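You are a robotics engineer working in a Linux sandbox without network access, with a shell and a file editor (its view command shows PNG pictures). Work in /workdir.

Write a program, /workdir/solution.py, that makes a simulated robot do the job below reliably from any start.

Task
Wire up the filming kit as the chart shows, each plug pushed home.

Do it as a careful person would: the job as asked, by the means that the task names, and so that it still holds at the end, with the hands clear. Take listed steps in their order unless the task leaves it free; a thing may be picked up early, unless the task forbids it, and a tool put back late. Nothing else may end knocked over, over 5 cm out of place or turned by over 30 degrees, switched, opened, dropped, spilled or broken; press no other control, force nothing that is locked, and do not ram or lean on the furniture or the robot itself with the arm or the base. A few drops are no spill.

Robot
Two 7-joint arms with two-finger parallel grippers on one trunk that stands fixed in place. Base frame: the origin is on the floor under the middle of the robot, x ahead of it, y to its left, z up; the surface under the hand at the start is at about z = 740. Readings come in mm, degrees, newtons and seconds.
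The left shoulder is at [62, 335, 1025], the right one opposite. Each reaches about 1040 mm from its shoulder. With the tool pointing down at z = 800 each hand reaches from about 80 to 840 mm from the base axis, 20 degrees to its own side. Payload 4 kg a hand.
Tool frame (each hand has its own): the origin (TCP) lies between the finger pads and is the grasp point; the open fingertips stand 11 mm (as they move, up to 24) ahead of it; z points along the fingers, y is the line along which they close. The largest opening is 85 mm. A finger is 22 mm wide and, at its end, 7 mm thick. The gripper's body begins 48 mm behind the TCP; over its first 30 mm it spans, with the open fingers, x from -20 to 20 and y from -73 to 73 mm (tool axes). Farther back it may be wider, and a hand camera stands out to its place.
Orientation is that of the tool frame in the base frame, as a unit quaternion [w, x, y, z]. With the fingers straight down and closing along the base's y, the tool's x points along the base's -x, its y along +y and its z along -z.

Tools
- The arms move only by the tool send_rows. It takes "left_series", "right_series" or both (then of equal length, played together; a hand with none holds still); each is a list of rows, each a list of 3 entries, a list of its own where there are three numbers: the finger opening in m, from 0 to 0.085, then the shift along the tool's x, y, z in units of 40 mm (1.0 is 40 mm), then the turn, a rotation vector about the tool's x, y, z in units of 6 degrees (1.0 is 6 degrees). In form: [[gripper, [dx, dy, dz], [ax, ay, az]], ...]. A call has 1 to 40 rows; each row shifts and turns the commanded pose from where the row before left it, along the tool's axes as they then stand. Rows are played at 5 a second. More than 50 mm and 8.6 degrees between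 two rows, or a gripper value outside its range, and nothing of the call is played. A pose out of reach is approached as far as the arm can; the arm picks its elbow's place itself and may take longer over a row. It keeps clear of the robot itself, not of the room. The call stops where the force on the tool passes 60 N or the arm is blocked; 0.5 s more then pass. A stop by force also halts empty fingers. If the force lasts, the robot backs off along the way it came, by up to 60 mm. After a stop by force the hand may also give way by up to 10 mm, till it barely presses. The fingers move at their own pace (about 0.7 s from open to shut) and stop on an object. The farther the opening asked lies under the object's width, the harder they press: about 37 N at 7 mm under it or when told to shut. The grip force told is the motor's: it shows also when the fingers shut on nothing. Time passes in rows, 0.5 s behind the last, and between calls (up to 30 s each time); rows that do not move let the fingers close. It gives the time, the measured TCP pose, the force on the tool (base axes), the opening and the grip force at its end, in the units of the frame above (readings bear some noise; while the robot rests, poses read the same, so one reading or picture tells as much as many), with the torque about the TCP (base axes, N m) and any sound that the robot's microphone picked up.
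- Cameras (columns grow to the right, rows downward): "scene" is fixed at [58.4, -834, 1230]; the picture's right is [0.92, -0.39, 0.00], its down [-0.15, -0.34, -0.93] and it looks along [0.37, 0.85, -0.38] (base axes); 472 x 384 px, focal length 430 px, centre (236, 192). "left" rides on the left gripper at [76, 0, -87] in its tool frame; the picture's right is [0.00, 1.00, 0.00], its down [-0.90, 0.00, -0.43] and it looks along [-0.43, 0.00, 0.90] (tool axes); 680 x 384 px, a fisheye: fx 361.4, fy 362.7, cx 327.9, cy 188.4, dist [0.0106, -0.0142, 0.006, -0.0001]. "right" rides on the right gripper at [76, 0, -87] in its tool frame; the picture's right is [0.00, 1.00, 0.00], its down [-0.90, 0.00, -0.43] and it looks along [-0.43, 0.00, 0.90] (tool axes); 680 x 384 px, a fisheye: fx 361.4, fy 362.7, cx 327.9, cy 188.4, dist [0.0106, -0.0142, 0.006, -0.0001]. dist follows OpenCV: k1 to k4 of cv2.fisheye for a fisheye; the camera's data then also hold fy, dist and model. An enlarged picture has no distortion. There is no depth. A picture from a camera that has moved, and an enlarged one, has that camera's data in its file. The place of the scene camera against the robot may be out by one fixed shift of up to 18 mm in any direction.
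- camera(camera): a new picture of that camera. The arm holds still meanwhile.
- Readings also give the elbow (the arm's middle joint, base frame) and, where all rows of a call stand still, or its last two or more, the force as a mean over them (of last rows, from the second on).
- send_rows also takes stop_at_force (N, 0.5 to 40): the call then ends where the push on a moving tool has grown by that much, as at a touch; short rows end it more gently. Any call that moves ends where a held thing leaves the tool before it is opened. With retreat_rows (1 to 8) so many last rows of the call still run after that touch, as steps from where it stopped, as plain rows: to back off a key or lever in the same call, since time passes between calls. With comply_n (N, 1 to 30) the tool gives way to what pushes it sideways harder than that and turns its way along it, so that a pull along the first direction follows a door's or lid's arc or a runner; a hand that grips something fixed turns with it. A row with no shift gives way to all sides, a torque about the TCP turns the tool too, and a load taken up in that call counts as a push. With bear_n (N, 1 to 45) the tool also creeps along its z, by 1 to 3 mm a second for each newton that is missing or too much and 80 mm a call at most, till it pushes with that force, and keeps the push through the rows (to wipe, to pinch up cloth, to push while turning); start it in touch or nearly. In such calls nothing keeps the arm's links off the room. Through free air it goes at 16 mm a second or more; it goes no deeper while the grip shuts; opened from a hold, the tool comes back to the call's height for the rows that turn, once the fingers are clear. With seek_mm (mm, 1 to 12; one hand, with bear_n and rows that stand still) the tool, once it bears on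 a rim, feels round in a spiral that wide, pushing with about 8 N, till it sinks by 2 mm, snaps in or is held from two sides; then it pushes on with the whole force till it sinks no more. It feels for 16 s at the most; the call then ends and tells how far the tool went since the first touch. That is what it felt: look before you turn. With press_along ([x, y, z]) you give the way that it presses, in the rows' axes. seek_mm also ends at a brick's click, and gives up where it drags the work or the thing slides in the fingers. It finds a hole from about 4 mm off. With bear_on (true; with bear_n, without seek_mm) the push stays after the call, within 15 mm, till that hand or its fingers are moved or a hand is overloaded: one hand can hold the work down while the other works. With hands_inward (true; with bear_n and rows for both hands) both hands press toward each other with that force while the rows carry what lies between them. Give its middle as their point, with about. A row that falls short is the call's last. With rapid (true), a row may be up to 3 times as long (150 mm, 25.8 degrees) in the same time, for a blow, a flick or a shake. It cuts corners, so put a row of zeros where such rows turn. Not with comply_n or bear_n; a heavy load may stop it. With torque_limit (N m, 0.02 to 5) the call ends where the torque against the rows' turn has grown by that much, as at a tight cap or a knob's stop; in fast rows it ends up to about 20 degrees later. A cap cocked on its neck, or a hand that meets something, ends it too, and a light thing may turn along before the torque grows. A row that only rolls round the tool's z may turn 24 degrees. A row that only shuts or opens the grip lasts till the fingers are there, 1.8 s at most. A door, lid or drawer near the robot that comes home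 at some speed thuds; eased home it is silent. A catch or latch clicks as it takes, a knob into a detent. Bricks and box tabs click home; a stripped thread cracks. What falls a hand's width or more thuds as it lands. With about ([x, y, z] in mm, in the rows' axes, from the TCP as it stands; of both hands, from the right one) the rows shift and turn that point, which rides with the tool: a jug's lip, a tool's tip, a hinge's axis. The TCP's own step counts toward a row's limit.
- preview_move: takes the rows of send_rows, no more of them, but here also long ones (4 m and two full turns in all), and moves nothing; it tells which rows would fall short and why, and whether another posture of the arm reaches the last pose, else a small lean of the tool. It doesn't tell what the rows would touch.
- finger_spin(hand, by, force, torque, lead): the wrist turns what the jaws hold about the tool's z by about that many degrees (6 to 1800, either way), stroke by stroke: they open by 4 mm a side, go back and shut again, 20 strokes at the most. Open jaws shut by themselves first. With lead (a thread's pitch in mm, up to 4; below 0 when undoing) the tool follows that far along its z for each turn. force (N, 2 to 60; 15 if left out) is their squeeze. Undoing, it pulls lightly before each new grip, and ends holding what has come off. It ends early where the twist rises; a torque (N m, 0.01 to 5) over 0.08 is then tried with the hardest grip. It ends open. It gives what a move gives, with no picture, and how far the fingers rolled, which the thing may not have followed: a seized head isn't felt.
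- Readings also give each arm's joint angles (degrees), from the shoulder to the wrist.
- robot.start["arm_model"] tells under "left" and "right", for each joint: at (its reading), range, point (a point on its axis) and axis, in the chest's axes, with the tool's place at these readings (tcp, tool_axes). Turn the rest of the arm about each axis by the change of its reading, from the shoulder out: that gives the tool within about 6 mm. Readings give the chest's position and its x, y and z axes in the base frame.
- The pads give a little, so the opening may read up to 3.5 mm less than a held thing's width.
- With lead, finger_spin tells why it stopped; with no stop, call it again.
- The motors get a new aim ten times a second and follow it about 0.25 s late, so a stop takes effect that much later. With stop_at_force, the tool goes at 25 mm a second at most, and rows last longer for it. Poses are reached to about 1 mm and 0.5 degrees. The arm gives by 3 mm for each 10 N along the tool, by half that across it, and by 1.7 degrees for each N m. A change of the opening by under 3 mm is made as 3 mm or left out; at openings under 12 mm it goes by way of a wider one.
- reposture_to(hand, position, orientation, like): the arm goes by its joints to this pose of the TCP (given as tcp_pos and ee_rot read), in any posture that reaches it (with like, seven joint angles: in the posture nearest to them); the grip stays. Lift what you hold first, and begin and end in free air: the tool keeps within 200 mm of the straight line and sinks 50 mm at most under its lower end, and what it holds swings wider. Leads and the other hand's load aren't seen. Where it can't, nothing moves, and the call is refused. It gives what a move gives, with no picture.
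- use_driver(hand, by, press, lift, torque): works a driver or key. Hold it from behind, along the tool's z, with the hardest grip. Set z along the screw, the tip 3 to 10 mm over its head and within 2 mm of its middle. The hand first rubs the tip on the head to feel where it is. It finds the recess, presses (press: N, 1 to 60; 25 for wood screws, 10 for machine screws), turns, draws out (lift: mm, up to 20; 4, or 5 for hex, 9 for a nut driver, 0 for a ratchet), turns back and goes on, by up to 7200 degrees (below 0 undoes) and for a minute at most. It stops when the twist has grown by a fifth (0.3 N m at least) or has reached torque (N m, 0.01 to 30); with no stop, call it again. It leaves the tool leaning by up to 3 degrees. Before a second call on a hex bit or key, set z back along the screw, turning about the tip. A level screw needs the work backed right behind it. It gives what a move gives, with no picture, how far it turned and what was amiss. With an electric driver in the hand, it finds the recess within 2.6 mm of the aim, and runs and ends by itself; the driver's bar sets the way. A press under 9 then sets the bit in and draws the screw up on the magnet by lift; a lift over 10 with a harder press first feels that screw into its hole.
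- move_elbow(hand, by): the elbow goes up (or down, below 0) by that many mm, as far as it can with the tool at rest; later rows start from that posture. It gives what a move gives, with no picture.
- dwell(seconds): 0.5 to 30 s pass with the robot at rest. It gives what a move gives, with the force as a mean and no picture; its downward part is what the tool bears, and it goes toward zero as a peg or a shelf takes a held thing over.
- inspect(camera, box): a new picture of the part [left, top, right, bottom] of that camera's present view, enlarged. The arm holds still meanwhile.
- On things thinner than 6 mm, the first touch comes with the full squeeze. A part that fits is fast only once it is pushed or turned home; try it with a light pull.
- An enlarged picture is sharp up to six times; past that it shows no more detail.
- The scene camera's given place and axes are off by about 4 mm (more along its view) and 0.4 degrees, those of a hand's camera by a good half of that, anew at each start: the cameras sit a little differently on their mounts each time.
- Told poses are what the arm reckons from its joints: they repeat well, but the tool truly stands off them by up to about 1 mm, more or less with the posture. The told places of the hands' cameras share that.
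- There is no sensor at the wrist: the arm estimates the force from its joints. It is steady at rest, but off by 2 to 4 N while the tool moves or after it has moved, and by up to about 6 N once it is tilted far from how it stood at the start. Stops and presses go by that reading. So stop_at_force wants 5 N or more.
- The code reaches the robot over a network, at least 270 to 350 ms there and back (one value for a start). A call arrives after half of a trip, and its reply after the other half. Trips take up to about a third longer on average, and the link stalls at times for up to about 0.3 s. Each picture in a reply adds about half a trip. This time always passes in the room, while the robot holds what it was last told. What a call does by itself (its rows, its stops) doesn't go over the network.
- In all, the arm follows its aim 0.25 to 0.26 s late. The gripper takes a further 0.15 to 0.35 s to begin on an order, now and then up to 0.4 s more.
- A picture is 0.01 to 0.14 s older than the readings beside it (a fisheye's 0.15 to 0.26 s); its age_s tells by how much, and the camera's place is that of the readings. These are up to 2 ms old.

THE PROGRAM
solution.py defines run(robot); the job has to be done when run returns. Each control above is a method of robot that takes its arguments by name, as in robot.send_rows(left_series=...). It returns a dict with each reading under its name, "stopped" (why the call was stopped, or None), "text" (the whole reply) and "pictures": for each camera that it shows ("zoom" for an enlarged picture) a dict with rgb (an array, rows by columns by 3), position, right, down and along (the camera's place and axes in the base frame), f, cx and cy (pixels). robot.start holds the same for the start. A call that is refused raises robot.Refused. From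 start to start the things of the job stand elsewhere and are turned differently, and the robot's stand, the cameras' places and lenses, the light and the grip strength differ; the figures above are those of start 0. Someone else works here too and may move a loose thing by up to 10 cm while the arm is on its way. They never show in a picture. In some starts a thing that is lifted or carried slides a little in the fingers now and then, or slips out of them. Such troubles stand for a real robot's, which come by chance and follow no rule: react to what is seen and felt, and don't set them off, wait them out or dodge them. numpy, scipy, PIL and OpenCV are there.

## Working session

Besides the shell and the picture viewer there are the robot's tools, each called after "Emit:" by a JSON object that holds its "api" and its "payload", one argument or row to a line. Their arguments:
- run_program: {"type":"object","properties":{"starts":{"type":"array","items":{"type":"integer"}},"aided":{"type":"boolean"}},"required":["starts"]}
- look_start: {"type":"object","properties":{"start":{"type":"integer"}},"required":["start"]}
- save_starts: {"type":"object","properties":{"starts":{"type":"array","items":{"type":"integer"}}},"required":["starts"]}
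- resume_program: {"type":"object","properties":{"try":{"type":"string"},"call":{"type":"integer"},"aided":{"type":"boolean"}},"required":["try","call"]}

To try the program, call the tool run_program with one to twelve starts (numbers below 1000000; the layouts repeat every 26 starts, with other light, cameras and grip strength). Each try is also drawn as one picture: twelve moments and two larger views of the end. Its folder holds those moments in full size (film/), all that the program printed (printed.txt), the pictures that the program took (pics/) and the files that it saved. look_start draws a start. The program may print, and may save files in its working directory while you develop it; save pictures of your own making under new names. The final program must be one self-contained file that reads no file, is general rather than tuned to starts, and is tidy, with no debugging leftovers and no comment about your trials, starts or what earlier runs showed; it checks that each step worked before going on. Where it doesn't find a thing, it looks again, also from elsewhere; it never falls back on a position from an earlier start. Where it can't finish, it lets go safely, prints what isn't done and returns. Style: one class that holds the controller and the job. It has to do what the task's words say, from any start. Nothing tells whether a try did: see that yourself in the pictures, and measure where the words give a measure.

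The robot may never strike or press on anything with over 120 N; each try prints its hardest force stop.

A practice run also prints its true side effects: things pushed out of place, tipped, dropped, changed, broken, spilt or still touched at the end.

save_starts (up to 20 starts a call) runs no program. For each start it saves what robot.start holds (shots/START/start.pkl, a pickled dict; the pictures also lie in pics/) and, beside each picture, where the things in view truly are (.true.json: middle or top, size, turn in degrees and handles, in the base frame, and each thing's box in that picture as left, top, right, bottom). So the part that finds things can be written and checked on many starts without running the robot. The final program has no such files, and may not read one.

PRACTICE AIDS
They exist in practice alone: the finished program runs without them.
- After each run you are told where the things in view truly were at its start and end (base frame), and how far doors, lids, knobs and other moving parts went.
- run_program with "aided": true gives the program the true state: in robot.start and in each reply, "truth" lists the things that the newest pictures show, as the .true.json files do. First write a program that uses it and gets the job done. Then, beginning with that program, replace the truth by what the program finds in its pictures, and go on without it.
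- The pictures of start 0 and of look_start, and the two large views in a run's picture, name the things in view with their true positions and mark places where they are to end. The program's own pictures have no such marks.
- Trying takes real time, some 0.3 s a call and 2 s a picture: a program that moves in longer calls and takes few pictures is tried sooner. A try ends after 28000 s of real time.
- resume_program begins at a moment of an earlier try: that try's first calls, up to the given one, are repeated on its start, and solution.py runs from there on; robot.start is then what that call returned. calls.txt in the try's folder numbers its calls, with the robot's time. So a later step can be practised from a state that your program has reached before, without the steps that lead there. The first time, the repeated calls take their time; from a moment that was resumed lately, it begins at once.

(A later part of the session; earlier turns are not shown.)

View /workdir/runs/029_start30/film.png

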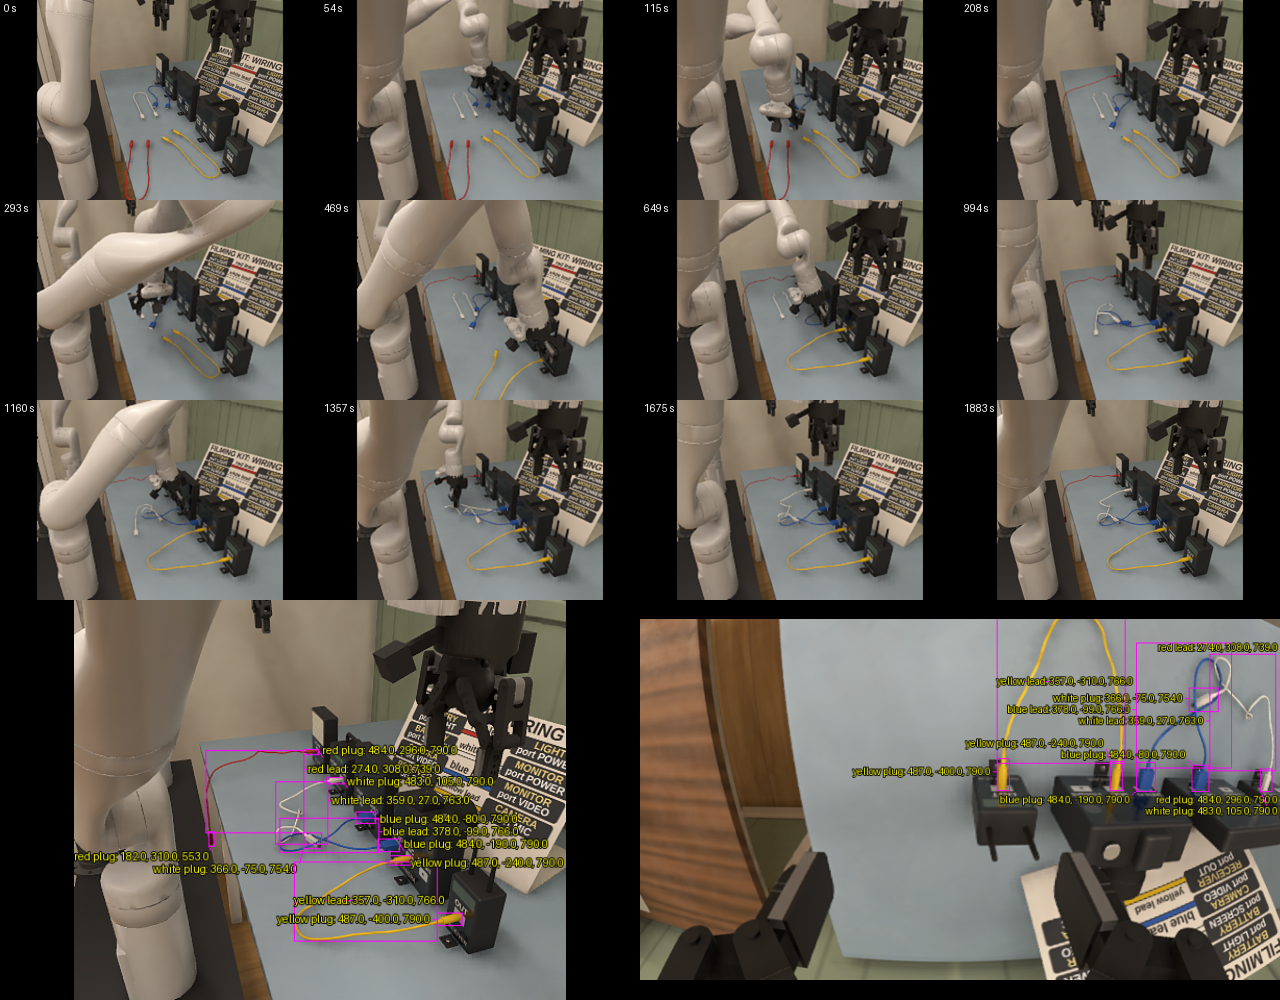

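```bash
cd /workdir && wc -l src/*.py && cat build.sh && cat src/a_head.py
```

```text
  185 src/a_head.py
  274 src/b_vis.py
  295 src/c_ctl.py
  452 src/d_job.py
  128 src/e_plug.py
 1334 total
#!/bin/bash
cd /workdir
python3 - "$@" <<'P'
import sys
s=''.join(open(f'src/{n}.py').read() for n in('a_head','b_vis','c_ctl','d_job')).replace('PLUG_IN\n',open('src/e_plug.py').read())
if len(sys.argv)==1: s=''.join(l for l in s.splitlines(True) if '# DEV' not in l)
for f in sys.argv[1:]: s+=open(f).read()
compile(s,'solution.py','exec'); open('solution.py','w').write(s); print(len(s.split('\n')),'lines')
P
"""Wire up the filming kit: both plugs of each lead go into the ports that the chart names.

Lengths are in mm and angles in degrees. A pose is a pair (position, rotation matrix) in the base frame.
A plug's own frame has its origin in the middle of its body, x toward its tip and z up.
"""
from functools import lru_cache
from itertools import product
from types import SimpleNamespace

import cv2
import numpy as np
from scipy.ndimage import map_coordinates
from scipy.optimize import least_squares
from scipy.spatial.transform import Rotation

# The kit: its ports from left to right, and the chart.
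PORTS = ("LIGHT POWER", "BATTERY LIGHT", "BATTERY SCREEN", "MONITOR POWER", "MONITOR VIDEO",
         "CAMERA VIDEO", "CAMERA MIC", "CAMERA PHONES", "RECEIVER OUT")
CHART = {"red": ("LIGHT POWER", "BATTERY LIGHT"),
         "yellow": ("CAMERA MIC", "RECEIVER OUT"),
         "blue": ("MONITOR VIDEO", "CAMERA VIDEO"),
         "white": ("BATTERY SCREEN", "MONITOR POWER")}
PLUGS = {"yellow": SimpleNamespace(tip=14.0, wide=12.0, thick=12.0, round=True),
         "red": SimpleNamespace(tip=10.0, wide=12.0, thick=12.0, round=True),
         "blue": SimpleNamespace(tip=9.0, wide=21.0, thick=12.0, round=False),
         "white": SimpleNamespace(tip=6.5, wide=14.0, thick=9.0, round=False)}
HALF_BODY = 15.0                    # half the length of a plug's body
RELIEF = 7.5                        # the thickness of the strain relief behind it
CORD = 4.5                          # and of the cable
PLATE = np.array([28.0, 18.0])      # the light plate round each port
TABLE_Z = 740.0
PORT_Z = TABLE_Z + 50.0
CABLE = 470.0                       # the least that a lead reaches from its port
KIT_TOP = TABLE_Z + 210.0

# The robot.
SIDE = {"left": 1, "right": -1}
SHOULDER = np.array([60.0, 335.0, 1025.0])
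UPPER_ARM, FOREARM, WRIST_TO_TCP = 420.8, 314.3, 309.5
SWIVEL = 40.0                       # how far the elbow is held out to the side
JOINT_STIFFNESS = np.array([800.0] * 4 + [410.0] * 3)   # N m for a radian
FINGER_HEEL = np.array([11.0, 0.0, 24.5])   # lowest corner of the shut fingers, in the tool frame
FINGER_TOE = np.array([-11.0, 0.0, 24.5])   # and their foremost
TILT = 20.0                         # forward lean of the fingers, which keeps the hand off the devices
AHEAD, LEFT, UP = np.eye(3)

# The way of working.
CLEAR_Z = TABLE_Z + 140.0           # height of the TCP at which an empty hand crosses the leads
CARRY_Z = TABLE_Z + 97.0            # and the least at which it carries a plug
HOVER = 70.0                        # the hand looks at what it is to take from this far above its grasp
SKEWS = (0, -15, 15, -30, 30, -45, 45)      # angles at which fingers may come down over a plug
AIMS = ((0, 0), (0, 0), (0, 2), (0, -2), (2, 0), (-2, 0))   # where a plug feels for the opening, aside and up
GRIP_FORCES = (21, 24, 27)          # the hardest pushes on a plug held by its body
SHOULDER_FORCES = (14, 22, 30, 38, 45)      # and with the fingers behind its body
ROCKS = ((0, 0, 0), (0, 0, 3), (0, 0, -3), (0, 2, 0), (0, -2, 0))   # how it is rocked meanwhile, to straighten it
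SNAG_FORCE = 14.0
MOST_SWING = 215.0                  # a held plug is turned no farther, lest its cable wind round the fingers
HEELS = {0.0: 11.0, TILT: 6.0, 38.0: 1.0}   # for each lean of the fingers, how far their heel is behind what they take
BENDS = (0, -25, 25, -50, 50, -85, 85)      # how a plug that is set down may be turned from the way its cable trails
TIP_OVER = 50.0                     # the roll at which a flat plug that stands on its edge is let go
TRACE_STEP = 5.0
MOST_STEPS = 60

Setback = RuntimeError              # a step did not work: the hand lets go, and the job looks at the table again


# ---------------------------------------------------------------- geometry

def wrap(angle):
    return (angle + 180.0) % 360.0 - 180.0


def turn(axis, angle):
    return Rotation.from_rotvec(np.radians(angle) * np.asarray(axis)).as_matrix()


def turn_between(first, second):
    """The rotation vector from one orientation to another, in the axes of the first."""
    return np.degrees(Rotation.from_matrix(first.T @ second).as_rotvec())


def tool_axes(yaw, tilt):
    """Fingers down and leaning toward the heading `yaw`, with the camera behind them."""
    return turn(UP, yaw) @ turn(LEFT, 180.0 - tilt)


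def heading(axes):
    """The heading of a tool or a plug, told by its y axis."""
    return np.degrees(np.arctan2(-axes[0, 1], axes[1, 1]))


def pitch_of(axes):
    """How far a plug points downward."""
    return -np.degrees(np.arcsin(axes[2, 0]))


def resting(colour, place, yaw, pitch):
    """The pose of a plug on the table at a place: flat, unless its pitch shows that one end is propped up."""
    pitch *= abs(pitch) > 4
    level = TABLE_Z + PLUGS[colour].thick / 2 + HALF_BODY * abs(np.sin(np.radians(pitch)))
    return np.r_[place[:2], level], turn(UP, yaw) @ turn(LEFT, pitch)


def compose(outer, inner):
    return outer[0] + outer[1] @ inner[0], outer[1] @ inner[1]


def invert(pose):
    return -pose[1].T @ pose[0], pose[1].T


def shifted(pose, shift):
    return pose[0] + shift, pose[1]


def between(first, second, swing, step=35.0):
    """Poses from first to second, a row apart, the heading changing by `swing` on the way."""
    lean = turn_between(first[1], turn(UP, -swing) @ second[1])
    shift = second[0] - first[0]
    count = int(max(1, np.linalg.norm(shift) / step + 1, (abs(swing) + np.linalg.norm(lean)) / 8.0 + 1))
    return [(first[0] + shift * part, turn(UP, swing * part) @ first[1] @ turn(lean, part))
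            for part in np.arange(1, count + 1) / count]


def dragged(end, start, shift, length):
    """Where the end of a cable of that length comes to lie when its start is drawn straight across the table."""
    for part in np.linspace(0, 1, 12):
        cable = (end - start - part * shift) * [1, 1, 0]
        end = end - cable * max(0.0, 1 - length / (np.linalg.norm(cable) + 1e-6))
    return end


def reach_over(hand, place):
    """The cost of a hand's reaching over to the other side."""
    return 0.04 * max(0, -SIDE[hand] * place[1])


def elbow_place(hand, wrist, leeway=0.0):
    """The elbow, held out to the side, for a place of the wrist; None if that is too near or too far."""
    shoulder = SHOULDER * [1, SIDE[hand], 1]
    span = np.linalg.norm(wrist - shoulder)
    if not 262.0 - 8 * leeway < span < 712.0 + 8 * leeway:
        return None
    along = (wrist - shoulder) / span
    above = (UP - along[2] * along) / np.sqrt(1 - along[2] ** 2)
    run = (UPPER_ARM ** 2 - FOREARM ** 2 + span ** 2) / (2 * span)
    return shoulder + run * along + np.sqrt(UPPER_ARM ** 2 - run ** 2) * turn(along, -SIDE[hand] * SWIVEL) @ above


def posture(hand, pose, leeway=0.0):
    """Joint angles at a pose, with the elbow out and the wrist bent back; None if the arm can't be so.

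    With a leeway of 1 it may come nearer to its limits.
    """
    side, wrist = SIDE[hand], pose[0] - pose[1][:, 2] * WRIST_TO_TCP
    elbow = elbow_place(hand, wrist, leeway)
    if elbow is None:
        return None
    upper, fore = (elbow - SHOULDER * [1, side, 1]) / UPPER_ARM, (wrist - elbow) / FOREARM
    hinge = np.cross(upper, fore)
    bend = np.degrees(np.arctan2(np.linalg.norm(hinge), upper @ fore))
    hinge /= np.linalg.norm(hinge)
    upper_axes, fore_axes = (np.c_[np.cross(hinge, link), hinge, link] for link in (upper, fore))
    top = Rotation.from_matrix(upper_axes).as_euler("ZYZ", degrees=True)
    end = Rotation.from_matrix(fore_axes.T @ pose[1] * [-1, -1, 1]).as_euler("ZYZ", degrees=True)
    joints = np.array([-side * top[0], top[1], side * top[2], bend,
                       wrap(side * end[0] + 180), -end[1], wrap(side * end[2] + 180)])
    free = (abs(joints[4]) < 166 + 6 * leeway and -111 - 4 * leeway < joints[5] < -10
            and abs(joints[6]) < 160 + 10 * leeway)
    return joints if free else None


@lru_cache
def hand_boxes(opening):
    """The fingers, their links, the gripper's body and the camera as boxes (low, high) in the tool frame."""
    pad = opening / 2 + 8.0
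    slabs = ((11, pad, -12, 24.5), (14, pad + 23, -35, -15), (20, 35, -75, -15), (14, 60, -50, -35),
             (14, 70, -80, -50), (40, 45, -200, -70))
    return np.array([((-x, -y, back), (x, y, front)) for x, y, back, front in slabs]
                    + [((40, -30, -125), (104, 30, -68))], float)


@lru_cache
def hand_corners(opening):
    return np.array([corner for box in hand_boxes(opening) for corner in product(*box.T)])
```

```bash
cd /workdir && cat src/b_vis.py
```

```text
# ---------------------------------------------------------------- pictures

def make_view(picture):
    return SimpleNamespace(rgb=picture["rgb"], eye=np.array(picture["position"], float), focal=picture["f"],
                           axes=np.array([picture["right"], picture["down"], picture["along"]], float).T,
                           centre=np.array([picture["cx"], picture["cy"]], float))


def project(view, points):
    seen = (np.asarray(points, float) - view.eye) @ view.axes
    return seen[..., :2] / np.maximum(seen[..., 2:], 1e-3) * view.focal + view.centre


def back_project(view, pixels, axis, level):
    """Where the rays of these pixels meet the plane on which coordinate `axis` equals `level`."""
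    flat = (np.asarray(pixels, float) - view.centre) / view.focal
    rays = np.concatenate([flat, np.ones_like(flat[..., :1])], -1) @ view.axes.T
    return view.eye + rays * (level - view.eye[axis]) / rays[..., axis:axis + 1]


def at_level(view, point, level):
    """A point moved along its ray to a known height, since one picture tells distances only roughly."""
    return back_project(view, project(view, point), 2, level)


def find_edges(image, pixels, normals, reach):
    """For each pixel, the steepest drop of the image within `reach` along its normal: (places, drops)."""
    steps = np.arange(-reach, reach, 0.5)
    lines = pixels[:, None] + steps[None, :, None] * normals[:, None]
    profile = map_coordinates(image, [lines[..., 1], lines[..., 0]], order=1, mode="nearest")
    gap = max(2, int(reach / 4))
    drops, steps = profile[:, :-gap] - profile[:, gap:], (steps[:-gap] + steps[gap:]) / 2
    top = drops.max(1)
    weights = np.maximum(drops - 0.5 * top[:, None], 0) + 1e-9
    weights *= np.abs(steps - steps[drops.argmax(1)][:, None]) <= gap / 2 + 1.5
    return pixels + ((weights * steps).sum(1) / weights.sum(1))[:, None] * normals, top


def fit_outline(views, images, outline, pose, spread, reaches):
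    """Fit a thing's pose so that its outline lies on the edges of the images.

    `outline(view, pose)` gives points in the thing's frame and their outward normals in the picture; `spread`
    tells how far it may lie off `pose`, along and about its own axes. Gives the pose and the share that fits.
    """
    def moved(change):
        return compose(pose, (change[:3], turn(change[3:], 1.0)))

    def misses(change):
        place, axes = moved(change)
        return np.concatenate([((project(view, place + points @ axes.T) - edges) * normals).sum(1) / scale
                               for view, scale, points, normals, edges in matches])

    def cost(change):
        miss = misses(change) / (reach / 6)
        return np.r_[np.sign(miss) * np.sqrt(np.log1p(miss ** 2)), 2 * change / np.asarray(spread)]

    change = np.zeros(6)
    for reach in reaches:
        place, axes = moved(change)
        matches, sought = [], 0
        for view, image in zip(views, images):
            scale = view.focal / np.linalg.norm(place - view.eye)
            points, normals = outline(view, (place, axes))
            edges, drops = find_edges(image, project(view, place + points @ axes.T), normals, max(reach * scale, 3))
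            clear = drops > 0.04
            matches.append((view, scale, points[clear], normals[clear], edges[clear]))
            sought += len(points)
        change = least_squares(cost, change, method="lm", max_nfev=200).x
    return moved(change), np.sum(np.abs(misses(change)) < 0.25) / max(sought, 1)


def find_plates(view):
    """The middles of the port plates in a picture: light rectangles of the right size at the ports' height."""
    grey = cv2.GaussianBlur(cv2.cvtColor(view.rgb, cv2.COLOR_RGB2GRAY), (0, 0), 0.6)
    found = []
    for level in (60, 75, 90, 110, 135, 160):
        for contour in cv2.findContours((grey > level).astype(np.uint8), cv2.RETR_LIST, cv2.CHAIN_APPROX_NONE)[0]:
            pixels = contour[:, 0].astype(float)
            cut = pixels.min() < 1 or np.any(pixels.max(0) > np.array(grey.shape[::-1]) - 2)
            if cut or len(pixels) < 24 or cv2.contourArea(contour, True) > 0:
                continue
            face = back_project(view, pixels.mean(0), 2, PORT_Z)[0]
            if face < view.eye[0] + 40:
                continue
            rim = back_project(view, pixels, 0, face)[:, 1:]
            size = np.ptp(rim, axis=0)
            if np.all(np.abs(size / PLATE - 1) < 0.22) and cv2.contourArea(np.float32(rim)) > 0.83 * size.prod():
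                found.append(np.r_[face, rim.min(0) + size / 2])
    return found


def merge(points, radius):
    """One point for each cluster of points."""
    merged = []
    while points:
        near = [np.linalg.norm(point - points[0]) < radius for point in points]
        merged.append(np.median([point for point, close in zip(points, near) if close], axis=0))
        points = [point for point, close in zip(points, near) if not close]
    return merged


def fit_plate(views, middle):
    """The middle of a port's plate, and the share of its rim that fits."""
    def rim(view, pose):
        points, outward = [], []
        for sign, (this, other) in product((-1, 1), ((0, 1), (1, 0))):
            for along in np.linspace(-1, 1, 20) * (PLATE[other] / 2 - 3):
                outward.append(sign * (LEFT, UP)[this])
                points.append(outward[-1] * PLATE[this] / 2 + along * (LEFT, UP)[other])
        points = np.array(points)
        tangents = project(view, pose[0] + points + np.cross(AHEAD, outward)) - project(view, pose[0] + points)
        normals = tangents[:, ::-1] * [1, -1]
        return points, normals / np.linalg.norm(normals, axis=1)[:, None]

    images = [cv2.GaussianBlur(np.float32(cv2.cvtColor(view.rgb, cv2.COLOR_RGB2GRAY)) / 255, (0, 0), 1.0)
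              for view in views]
    pose, share = fit_outline(views, images, rim, (middle, np.eye(3)), (8, 8, 8, 0.3, 0.3, 0.3), (4, 2.5, 1.2, 0.6))
    return pose[0], share


def plug_solids(colour):
    """Points whose convex hulls are a plug's body, its strain relief, and what may hide the edges of these."""
    def ring(along, radius):
        angles = np.arange(24) * np.pi / 12
        return np.c_[np.full(24, along), radius * np.cos(angles), radius * np.sin(angles)]

    kind = PLUGS[colour]
    if kind.round:
        radius = kind.wide / 2 - 0.05
        body = np.vstack([ring(HALF_BODY, radius), ring(0.8 - HALF_BODY, radius), ring(-HALF_BODY, radius - 0.8)])
    else:
        ball = np.array(list(product(range(3), repeat=3))[1:], float)
        corner = [HALF_BODY, kind.wide / 2, kind.thick / 2] + 1.5 * (ball / np.linalg.norm(ball, axis=1)[:, None] - 1)
        body = np.vstack([corner * signs for signs in product((-1, 1), repeat=3)])
    solids = [body, np.vstack([ring(-15, RELIEF / 2), ring(-25, 3.0)]), np.vstack([ring(-25, 2.6), ring(-45, 4.5)])]
    if colour == "white":
        solids.append(np.array(list(product((HALF_BODY, HALF_BODY + kind.tip), (-4.2, 4.2), (-1.3, 1.3)))))
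    return solids


def fit_plug(views, colour, pose, spread, gripped=False):
    """A plug's pose from its silhouette, and the share of the silhouette that fits."""
    solids = plug_solids(colour)

    def silhouette(view, pose):
        scale = view.focal / np.linalg.norm(pose[0] - view.eye)
        pixels = [np.float32(project(view, pose[0] + solid @ pose[1].T)) for solid in solids]
        hulls = [cv2.convexHull(part, returnPoints=False)[:, 0] for part in pixels]
        points, normals = [], []
        for part in (0, 1):
            loop = np.r_[hulls[part], hulls[part][0]]
            sides = np.diff(pixels[part][loop], axis=0)
            lengths = np.linalg.norm(sides, axis=1) + 1e-9
            runs = np.r_[0, np.cumsum(lengths)]
            for run in np.arange(0.3 * scale, runs[-1], 0.7 * scale):
                side = np.searchsorted(runs, run) - 1
                share = (run - runs[side]) / lengths[side]
                pixel = pixels[part][loop[side]] + share * sides[side]
                point = solids[part][loop[side]] * (1 - share) + solids[part][loop[side + 1]] * share
                normal = sides[side, ::-1] * [1, -1] / lengths[side]
                covered = any(cv2.pointPolygonTest(pixels[other][hulls[other]], pixel.tolist(), True) > -0.5 * scale
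                              for other in range(len(solids)) if other != part)
                in_pads = gripped and part == 0 and abs(normal[0]) > 0.7 and abs(point[0]) < HALF_BODY - 2
                if not (covered or in_pads):
                    points.append(point)
                    normals.append(normal)
        return np.reshape(points, (-1, 3)), np.reshape(normals, (-1, 2))

    def tint(view):
        red, green, blue = np.moveaxis(cv2.GaussianBlur(np.float32(view.rgb), (0, 0), 1.0), -1, 0)
        return {"red": (red - np.maximum(green, blue)) / (red + 25),
                "yellow": (np.minimum(red, 1.3 * green) - blue) / (red + 25),
                "blue": (blue - red) / (blue + 25),
                "white": red / (128 if gripped else 255)}[colour]

    return fit_outline(views, [tint(view) for view in views], silhouette, pose, spread, (4, 2.5, 1.5, 0.8, 0.5))


def map_table(view, low, high, level, bare):
    """A plan of the table between two corners, a pixel a mm, telling where each lead's colour shows.

    `bare` is the box (low and high corner) in which the table's own colour is sampled.
    """
    low, high = np.floor(low), np.ceil(high)
    xs, ys = np.meshgrid(np.arange(low[0], high[0]), np.arange(low[1], high[1]), indexing="ij")
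    pixels = np.float32(project(view, np.dstack([xs, ys, np.full_like(xs, level)])))
    blur = max(0.5, 0.4 * view.focal / (view.eye[2] - level))
    plan = cv2.remap(cv2.GaussianBlur(np.float32(view.rgb), (0, 0), blur), pixels, None, cv2.INTER_LINEAR) + 1
    lit = plan.max(2) > 50
    sample = lit & (xs > bare[0][0]) & (xs < bare[1][0]) & (ys > bare[0][1]) & (ys < bare[1][1])
    usual = np.median(plan[sample] if sample.sum() > 200 else plan.reshape(-1, 3), axis=0)
    red, green, blue = np.moveaxis(plan / usual, -1, 0)
    table = lit & (np.abs(red / blue - 1) < 0.13) & (np.abs(green / blue - 1) < 0.1) & (green > 0.5)
    shade = np.inf
    for _ in range(2):
        table &= green < 1.1 * shade
        total, count = (cv2.GaussianBlur(np.float32(layer), (0, 0), 18) + 0.02 for layer in (green * table, table))
        shade = total / count
    pale = (red > 1.04 * blue) | (plan.min(2) > 225)
    leads = {"red": (green < 0.62 * red) & (blue > 0.6 * green) & (red > 0.35),
             "yellow": (blue < 0.66 * red) & (blue < 0.7 * green) & (green > 0.62 * red) & (red > 0.45),
             "blue": (red < 0.82 * blue) & (blue > 0.3),
             "white": (green > 1.1 * shade) & (blue > 1.02 * shade) & pale & (red < 1.4 * blue)}
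    return SimpleNamespace(low=low, eye=view.eye, leads=leads, table=table)


def look_up(plan, layer, points):
    """A layer of a plan at base-frame points; 0 off the plan."""
    cells = np.moveaxis(np.asarray(points)[..., :2] - plan.low, -1, 0)
    return map_coordinates(layer, cells.reshape(2, -1), np.float32, order=1).reshape(cells.shape[1:])


def other_leads(plan, colour):
    return np.any([mask for name, mask in plan.leads.items() if name != colour], axis=0)


def lead_layer(plan, colour):
    """A layer that is 1 where a lead shows, and a half where another lead may hide it."""
    hidden = cv2.dilate(np.uint8(other_leads(plan, colour)), np.ones((3, 3)))
    return cv2.GaussianBlur(np.float32(np.where(plan.leads[colour], 1.0, 0.5 * hidden)), (0, 0), 0.8)


def find_plugs(plan, colour):
    """The plugs of one colour on a plan, best first: a body of the right size with a cable at one end."""
    kind, own, shown = PLUGS[colour], plan.leads[colour], lead_layer(plan, colour)
    cells = np.argwhere(cv2.blur(shown * (cv2.blur(np.float32(own), (15, 15)) > 0.15), (7, 7)) > 0.6)
    cells = cells[cells.sum(1) % 2 == 0] + plan.low
    edge = kind.wide / 2
    features = ((1.0, product(np.linspace(-12, 12, 7), (2 - edge, 0, edge - 2))),
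                (0.6, product((-19, -23, -27), (0,))),
                (-0.5, product((-9, 0, 9), (-edge - 4.5, edge + 4.5))),
                (-0.4, product((-24, -29), (-7.5, 7.5))),
                (-0.6, product((19, 23, 27) if colour != "white" else (26, 29), (-2, 0, 2))))
    features = [(weight, np.array(list(spots), float)) for weight, spots in features]
    yaws = np.arange(-180, 180, 7.5)
    scores = np.zeros((len(cells), len(yaws)))
    for index, yaw in enumerate(yaws if len(cells) else ()):
        axes = turn(UP, yaw)[:2, :2]
        for weight, spots in features:
            scores[:, index] += weight * look_up(plan, shown, cells[:, None] + spots @ axes.T).mean(1) / 1.6
    plugs = []
    while scores.size and scores.max() > 0.7:
        cell, index = np.unravel_index(scores.argmax(), scores.shape)
        place = np.r_[cells[cell], TABLE_Z + kind.thick / 2]
        plugs.append(SimpleNamespace(colour=colour, pose=(place, turn(UP, yaws[index])), score=scores.max()))
        apart = (cells - cells[cell]) @ plugs[-1].pose[1][:2, :2]
        scores[(np.abs(apart[:, 0] + 10) < 34) & (np.abs(apart[:, 1]) < edge + 3)] = 0
    return plugs


def trace(plan, colour, start, yaw):
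    """Points along a cable, TRACE_STEP apart, from a start on it and at first toward `yaw`, as far as it shows."""
    shown, bends = lead_layer(plan, colour), np.arange(-45, 46, 5)
    points, sure, doubt = [np.r_[start[:2], TABLE_Z + 2]], 1, 0.0
    while len(points) * TRACE_STEP < CABLE + 100 and doubt < 4:
        ways = np.c_[np.cos(np.radians(yaw + bends)), np.sin(np.radians(yaw + bends)), 0 * bends]
        ahead = look_up(plan, shown, points[-1] + ways[:, None] * np.arange(3, 16, 2)[:, None]).mean(1)
        best = np.argmax(ahead - 0.004 * np.abs(bends))
        points.append(points[-1] + TRACE_STEP * ways[best])
        yaw, here = yaw + bends[best], look_up(plan, shown, points[-1:])[0]
        sure, doubt = (len(points), 0.0) if here > 0.6 else (sure, doubt + 1 - here)
    return np.array(points[:sure])


def settle(plan, colour, stretch):
    """The pose of a stretch of cable on a plan, sought round where it was expected; and how much of it shows."""
    options = [compose(stretch, (LEFT * aside, turn(UP, bend)))
               for aside, bend in product(sorted(range(-12, 13), key=abs), range(-20, 21, 5))]
    lines = np.array([place + np.outer(np.arange(-14, 15, 2), axes[:, 0]) for place, axes in options])
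    shares = look_up(plan, cv2.GaussianBlur(lead_layer(plan, colour), (0, 0), 1.2), lines).mean(1)
    best = np.argmax(shares - 0.01 * np.linalg.norm(lines.mean(1) - stretch[0], axis=1))
    return options[best], shares[best]
```

```bash
cd /workdir && cat src/c_ctl.py
```

```text
# ---------------------------------------------------------------- the controller and the job

class Wiring:
    def __init__(self, robot):
        self.robot = robot
        self.reply = self.start = robot.start
        self.aim = {hand: self.pose(hand) for hand in SIDE}
        self.opening = dict.fromkeys(SIDE, 85.0)
        self.lens = {hand: make_view(robot.start["pictures"][hand]) for hand in SIDE}
        self.mount = {hand: compose(invert(self.pose(hand)), (lens.eye, lens.axes)) for hand, lens in self.lens.items()}
        self.face = self.middle = self.edge = None      # x of the devices' fronts, y of the kit, x of the table's edge
        self.ports = {}         # port: its place, as surveyed
        self.sighted = {}       # (hand, port): its place as that hand's camera sees it from close by
        self.seated = {}        # port: the plug in it (its colour, the hand, where that held it, whether it is home)
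        self.snapped = False    # whether a plug was heard to snap in
        self.failures = []      # (colour, place, hand) of each take that came to nothing
        self.efforts = []       # the colour of each step since a plug last went in

    # ------------------------------------------------------------ moving

    def pose(self, hand):
        w, x, y, z = self.reply[hand + "_ee_rot"]
        return np.array(self.reply[hand + "_tcp_pos"], float), Rotation.from_quat([x, y, z, w]).as_matrix()

    def width(self, hand):
        return self.reply[hand + "_width"]

    def play(self, hand, poses, **options):
        """One call that takes the hand through the poses, one a row."""
        rows = []
        for pose in poses:
            place, axes = self.aim[hand]
            rows.append([self.opening[hand] / 1000, (axes.T @ (pose[0] - place) / 40).tolist(),
                         (turn_between(axes, pose[1]) / 6).tolist()])
            self.aim[hand] = pose
        self.reply = self.robot.send_rows(**{hand + "_series": rows}, **options)
        self.snapped |= "snap" in (self.reply.get("heard") or "")
        if self.reply["stopped"]:
            self.aim[hand] = self.pose(hand)

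    def follow(self, hand, poses, **options):
        """Go along the poses through free air. Tells whether the hand got to the last of them."""
        for first in range(0, len(poses), 40):
            self.play(hand, poses[first:first + 40], **options)
            (place, axes), (true_place, true_axes) = self.aim[hand], self.pose(hand)
            shift, twist = true_place - place, turn_between(axes, true_axes)
            if self.reply["stopped"] or np.linalg.norm(shift) > 4 or np.linalg.norm(twist) > 2.5:
                self.aim[hand] = self.pose(hand)
                return False
            self.aim[hand] = place + 0.3 * shift, axes @ turn(twist, 0.3)
        return True

    def move(self, hand, pose, step=35.0, **options):
        """Go straight to a pose nearby."""
        swing = wrap(heading(pose[1]) - heading(self.aim[hand][1]))
        return self.follow(hand, between(self.aim[hand], pose, swing, step), **options)

    def grip(self, hand, opening):
        self.opening[hand] = min(opening, 85.0)
        self.play(hand, [self.aim[hand]])

    def reposture(self, hand):
        """Bring an arm, high over its own side, into the posture in which its wrist has the most room."""
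        for _ in range(2):
            for x, y, z in product((420, 520, 340), (300, 420, 200), (1130, 1220)):
                pose = np.array([x, SIDE[hand] * y, z], float), tool_axes(0, 10)
                *vector, scalar = Rotation.from_matrix(pose[1]).as_quat().tolist()
                try:
                    self.reply = self.robot.reposture_to(
                        hand=hand, position=pose[0].tolist(), orientation=[scalar, *vector],
                        like=posture(hand, pose, 1.0).tolist())
                except self.robot.Refused:
                    continue
                self.aim[hand] = self.pose(hand)
                return
            self.move(hand, (np.array([480.0, SIDE[hand] * 330.0, 1150.0]), self.aim[hand][1]))
        raise Setback(f"the {hand} arm found no way into its working posture")

    def spread_elbow(self, hand):
        """Bring the elbow back out to the side, where the wrist has room to turn."""
        place, axes = self.pose(hand)
        elbow = elbow_place(hand, place - axes[:, 2] * WRIST_TO_TCP)
        if elbow is not None and self.reply[hand + "_elbow"][2] > elbow[2] + 30:
            self.reply = self.robot.move_elbow(hand=hand, by=float(elbow[2] - self.reply[hand + "_elbow"][2]))
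            self.aim[hand] = self.pose(hand)

    def clearance(self, pose, opening):
        """How far the hand stays off the fronts of the devices."""
        corners = pose[0] + hand_corners(opening) @ pose[1].T
        return self.face - corners[corners[:, 2] < KIT_TOP, 0].max(initial=-np.inf)

    def unhindered(self, pose, opening, margin=4.0):
        """Whether the hand can come down to a pose off the devices, the seated plugs and the start of their cables."""
        shadow = np.reshape([self.ports[port] - [back, 0, down] for port in self.seated
                             for back in range(5, 70, 10) for down in range(-5, 50, 10)], (-1, 3))
        local, boxes = ((shadow - pose[0]) @ pose[1])[:, None], hand_boxes(opening)
        return (self.clearance(pose, opening) > margin
                and not np.any(np.all((local > boxes[:, 0] - 11) & (local < boxes[:, 1] + 11), axis=2)))

    def route(self, hand, start, goal, margin, most_swing=360.0):
        """Poses from start to goal that the arm can follow, `margin` off the devices; None if there are none."""
        def passable(poses):
            last = posture(hand, start, 1.0)
            for pose in poses:
                joints = posture(hand, pose, 1.0)
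                if joints is None or (last is not None and np.abs(joints - last)[4:].max() > 90):
                    return False
                last = joints
            return all(self.clearance(pose, opening) > least - 1 for pose in poses)

        if posture(hand, goal, 1.0) is None:
            return None
        opening = self.opening[hand]
        least = min(margin, self.clearance(start, opening), self.clearance(goal, opening))
        short = wrap(heading(goal[1]) - heading(start[1]))
        swings = [swing for swing in (short, short - 360 * np.sign(short)) if abs(swing) <= most_swing]
        for rise, swing in product((0, 70, 150), swings):
            direct = between(start, goal, swing)
            if rise == 0 and passable(direct):
                return direct
            for back, along, part in product((130, 170, 100, 220), (0.5, 0, 1), (0.5, 1, 0)):
                y = start[0][1] + along * (goal[0][1] - start[0][1])
                via = (np.array([self.face - back, y, max(start[0][2], goal[0][2]) + rise]),
                       turn(UP, swing * part) @ start[1])
                poses = between(start, via, swing * part) + between(via, goal, swing * (1 - part))
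                if passable(poses):
                    return poses
        return None

    def rest_pose(self, hand):
        return np.array([400.0, SIDE[hand] * 470.0, 1100.0]), tool_axes(0, 0)

    def travel(self, hand, goal, opening=None):
        """Take the empty hand to a pose: up, across above the leads, and down."""
        if opening is not None:
            self.opening[hand] = min(opening, 85.0)
        for last_try in (False, True):
            start = self.aim[hand]
            level = CLEAR_Z if np.linalg.norm((goal[0] - start[0])[:2]) > 40 else 0.0
            start_top, goal_top = (shifted(end, UP * max(0.0, level - end[0][2])) for end in (start, goal))
            across = self.route(hand, start_top, goal_top, 25.0)
            if across and self.follow(hand, between(start, start_top, 0) + across + between(goal_top, goal, 0)):
                return
            if last_try:
                raise Setback(f"the {hand} arm did not get there")
            self.move(hand, shifted(self.aim[hand], UP * max(0.0, KIT_TOP + 100 - self.aim[hand][0][2])))
            self.reposture(hand)

    def make_room(self, hand, *places):
        """Send the other arm to rest if this hand is to work near it."""
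        other = "left" if hand == "right" else "right"
        nearest = max(SIDE[other] * place[1] for place in places)
        here, rest = self.aim[other][0], self.rest_pose(other)
        if SIDE[other] * here[1] - nearest < 380 and np.linalg.norm(here - rest[0]) > 30:
            self.travel(other, rest)

    def carry_route(self, hand, colour, goal):
        """Poses that lift a lead's end, take it across and lower it; None if there are none.

        The longer the way, the higher it goes, so that the cable peels off the table and does not sweep it.
        """
        start = self.aim[hand]
        highest = np.clip(TABLE_Z + 0.55 * np.linalg.norm(goal[0] - start[0]), CARRY_Z, CARRY_Z + 130)
        for level in (highest, (highest + CARRY_Z) / 2, CARRY_Z):
            start_top, goal_top = (shifted(end, UP * max(0.0, level - end[0][2])) for end in (start, goal))
            if level == CARRY_Z or self.within_cable(colour, start_top[0], 30):
                across = self.route(hand, start_top, goal_top, 60.0, MOST_SWING)
                if across:
                    return between(start, start_top, 0) + across + between(goal_top, goal, 0)
        return None

    def carry(self, hand, colour, goal):
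        poses = self.carry_route(hand, colour, goal)
        if not poses:
            raise Setback("no way to carry it there")
        if not self.follow(hand, poses, stop_at_force=SNAG_FORCE):
            raise Setback(f"the carry ended early ({self.reply['stopped']})")

    def let_go(self, hand):
        """Set down whatever the hand may hold, open it and raise it."""
        if self.opening[hand] == 0:
            if self.width(hand) > 2:
                place, axes = self.aim[hand] = self.pose(hand)
                if place[2] > PORT_Z:
                    self.move(hand, (np.r_[min(place[0], self.face - 120), place[1:]], axes), stop_at_force=SNAG_FORCE)
                place, axes = self.aim[hand]
                drop = (place + axes @ FINGER_HEEL)[2] - TABLE_Z - 2
                self.move(hand, shifted(self.aim[hand], -UP * drop), stop_at_force=8)
            self.grip(hand, self.width(hand) + 12)
        self.move(hand, shifted(self.aim[hand], UP * max(0.0, CLEAR_Z - self.aim[hand][0][2])), step=20)

    # ------------------------------------------------------------ looking

    def zoom(self, hand, point, radius):
        """An enlarged picture from a hand's camera of what lies within `radius` of a point."""
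        eye, axes = compose(self.pose(hand), self.mount[hand])
        seen, lens = (point - eye) @ axes, self.lens[hand]
        off_axis = np.hypot(seen[0], seen[1]) + 1e-6
        pixel = lens.centre + lens.focal * np.arctan2(off_axis, seen[2]) * seen[:2] / off_axis
        size = np.array(lens.rgb.shape[1::-1])
        half = int(min(lens.focal * np.arctan(radius / np.linalg.norm(seen)), size[1] / 2))
        pixel = np.clip(pixel, half, size - half).astype(int)
        return self.enlarge(hand, [*(pixel - half), *(pixel + half)])

    def enlarge(self, hand, box):
        return make_view(self.robot.inspect(camera=hand, box=[int(side) for side in box])["pictures"]["zoom"])

    def wide_view(self, hand):
        rows, columns = self.lens[hand].rgb.shape[:2]
        return self.enlarge(hand, [0.09 * columns, 0, 0.88 * columns, rows])

    def survey(self):
        """Find the row of ports. They are told apart by their order."""
        self.face, plates = 10000.0, []
        for hand in sorted(SIDE, key=lambda hand: -SIDE[hand] * self.aim[hand][0][1]):
            self.reposture(hand)
        for x, y in ((400, 230), (470, 300), (470, 170), (380, 380)):
            for hand, side in SIDE.items():
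                self.travel(hand, (np.array([x, side * y, 1040.0]), tool_axes(0, 22)))
                view = self.wide_view(hand)
                plates += [place for place in merge(find_plates(view), 12) if fit_plate([view], place)[1] > 0.6]
            face = np.median([plate[0] for plate in plates]) if plates else 0.0
            row = merge([np.array([face, plate[1], PORT_Z]) for plate in plates if abs(plate[0] - face) < 20], 22)
            if len(row) == len(PORTS):
                self.ports = dict(zip(PORTS, sorted(row, key=lambda place: -place[1])))
                self.face, self.middle, self.edge = face, np.mean([place[1] for place in row]), face - 280
                return
        raise Setback("the ports were not all found")

    def plan_of(self, view, low, high, level):
        bare = (self.edge + 15, self.middle - 500), (self.face - 30, self.middle + 500)
        return map_table(view, np.maximum(low, (self.edge - 60, -np.inf)), np.minimum(high, (self.face + 8, np.inf)),
                         level, bare)

    def loose_plugs(self, plan, colour):
        """The plugs of a colour on a plan that lie on the table and are not seated ones."""
        homes = [anchor - AHEAD * HALF_BODY for anchor in self.anchors(colour)]
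        ghosts = [plan.eye + (home - plan.eye) * (TABLE_Z + 5 - plan.eye[2]) / (PORT_Z - plan.eye[2]) for home in homes]
        plugs = [plug for plug in find_plugs(plan, colour)
                 if all(np.linalg.norm(plug.pose[0] - ghost) > 25 for ghost in ghosts)]
        for plug in plugs:
            plug.plan = plan
        return plugs

    def overview(self, stray):
        """Plans of both halves of the table, from viewpoints shifted by `stray`."""
        plans = []
        for hand in sorted(SIDE, key=lambda hand: SIDE[hand] * (self.aim[hand][0][1] - self.middle)):
            place = np.array([self.face - 140, self.middle + SIDE[hand] * 230, 1090.0]) + stray
            self.travel(hand, (place, tool_axes(0, 0)), 85)
            if self.reply[hand + "_joint angles"][5] > 0:
                self.reposture(hand)
                self.travel(hand, (place, tool_axes(0, 0)))
            low, high = (-np.inf, place[1] - 390), (np.inf, place[1] + 390)
            plans.append(self.plan_of(self.wide_view(hand), low, high, TABLE_Z + 5))
        self.edge = np.mean([plan.low[0] + np.argmax(plan.table.mean(1) > 0.5) for plan in plans])
        for plan in plans:
            self.trim(plan)
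        return plans

    def trim(self, plan):
        """Strike from a plan what lies beyond the table's edge."""
        for mask in plan.leads.values():
            mask[:max(0, int(self.edge + 2 - plan.low[0]))] = False

    def port_view(self, place):
        """The tool's pose from which the camera sees a place along the same ray as it sees a held plug.

        The errors of the camera's mount then shift port and plug alike, and cancel.
        """
        return place + [-40, 0, 43], tool_axes(0, TILT)

    def sight_port(self, hand, port):
        """Measure a port with the camera of the hand that is to plug it."""
        if (hand, port) not in self.sighted:
            place = self.ports[port]
            self.travel(hand, self.port_view(place), 50)
            view = self.zoom(hand, place, 36)
            seen = [plate for plate in merge(find_plates(view), 12) if abs(plate[1] - place[1]) < 15]
            place, share = fit_plate([view], seen[0] if seen else place)
            if share < 0.6:
                raise Setback(f"{port} is not in plain sight")
            self.sighted[hand, port] = at_level(view, place, PORT_Z)

    def gap_at(self, hand, port, colour):
        """How far the plug in a port stands off its plate; None if no plug shows there."""
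        home = self.sighted[hand, port] - AHEAD * HALF_BODY
        view = self.zoom(hand, home - AHEAD * 5, 42)
        (place, axes), share = max((fit_plug([view], colour, (home - AHEAD * gap, np.eye(3)), (4, 2, 3, 1, 2, 4))
                                    for gap in (0, 5, 10)), key=lambda fit: fit[1])
        if share < 0.45:
            return None
        return self.sighted[hand, port][0] - at_level(view, place + axes[:, 0] * HALF_BODY, PORT_Z)[0]
```

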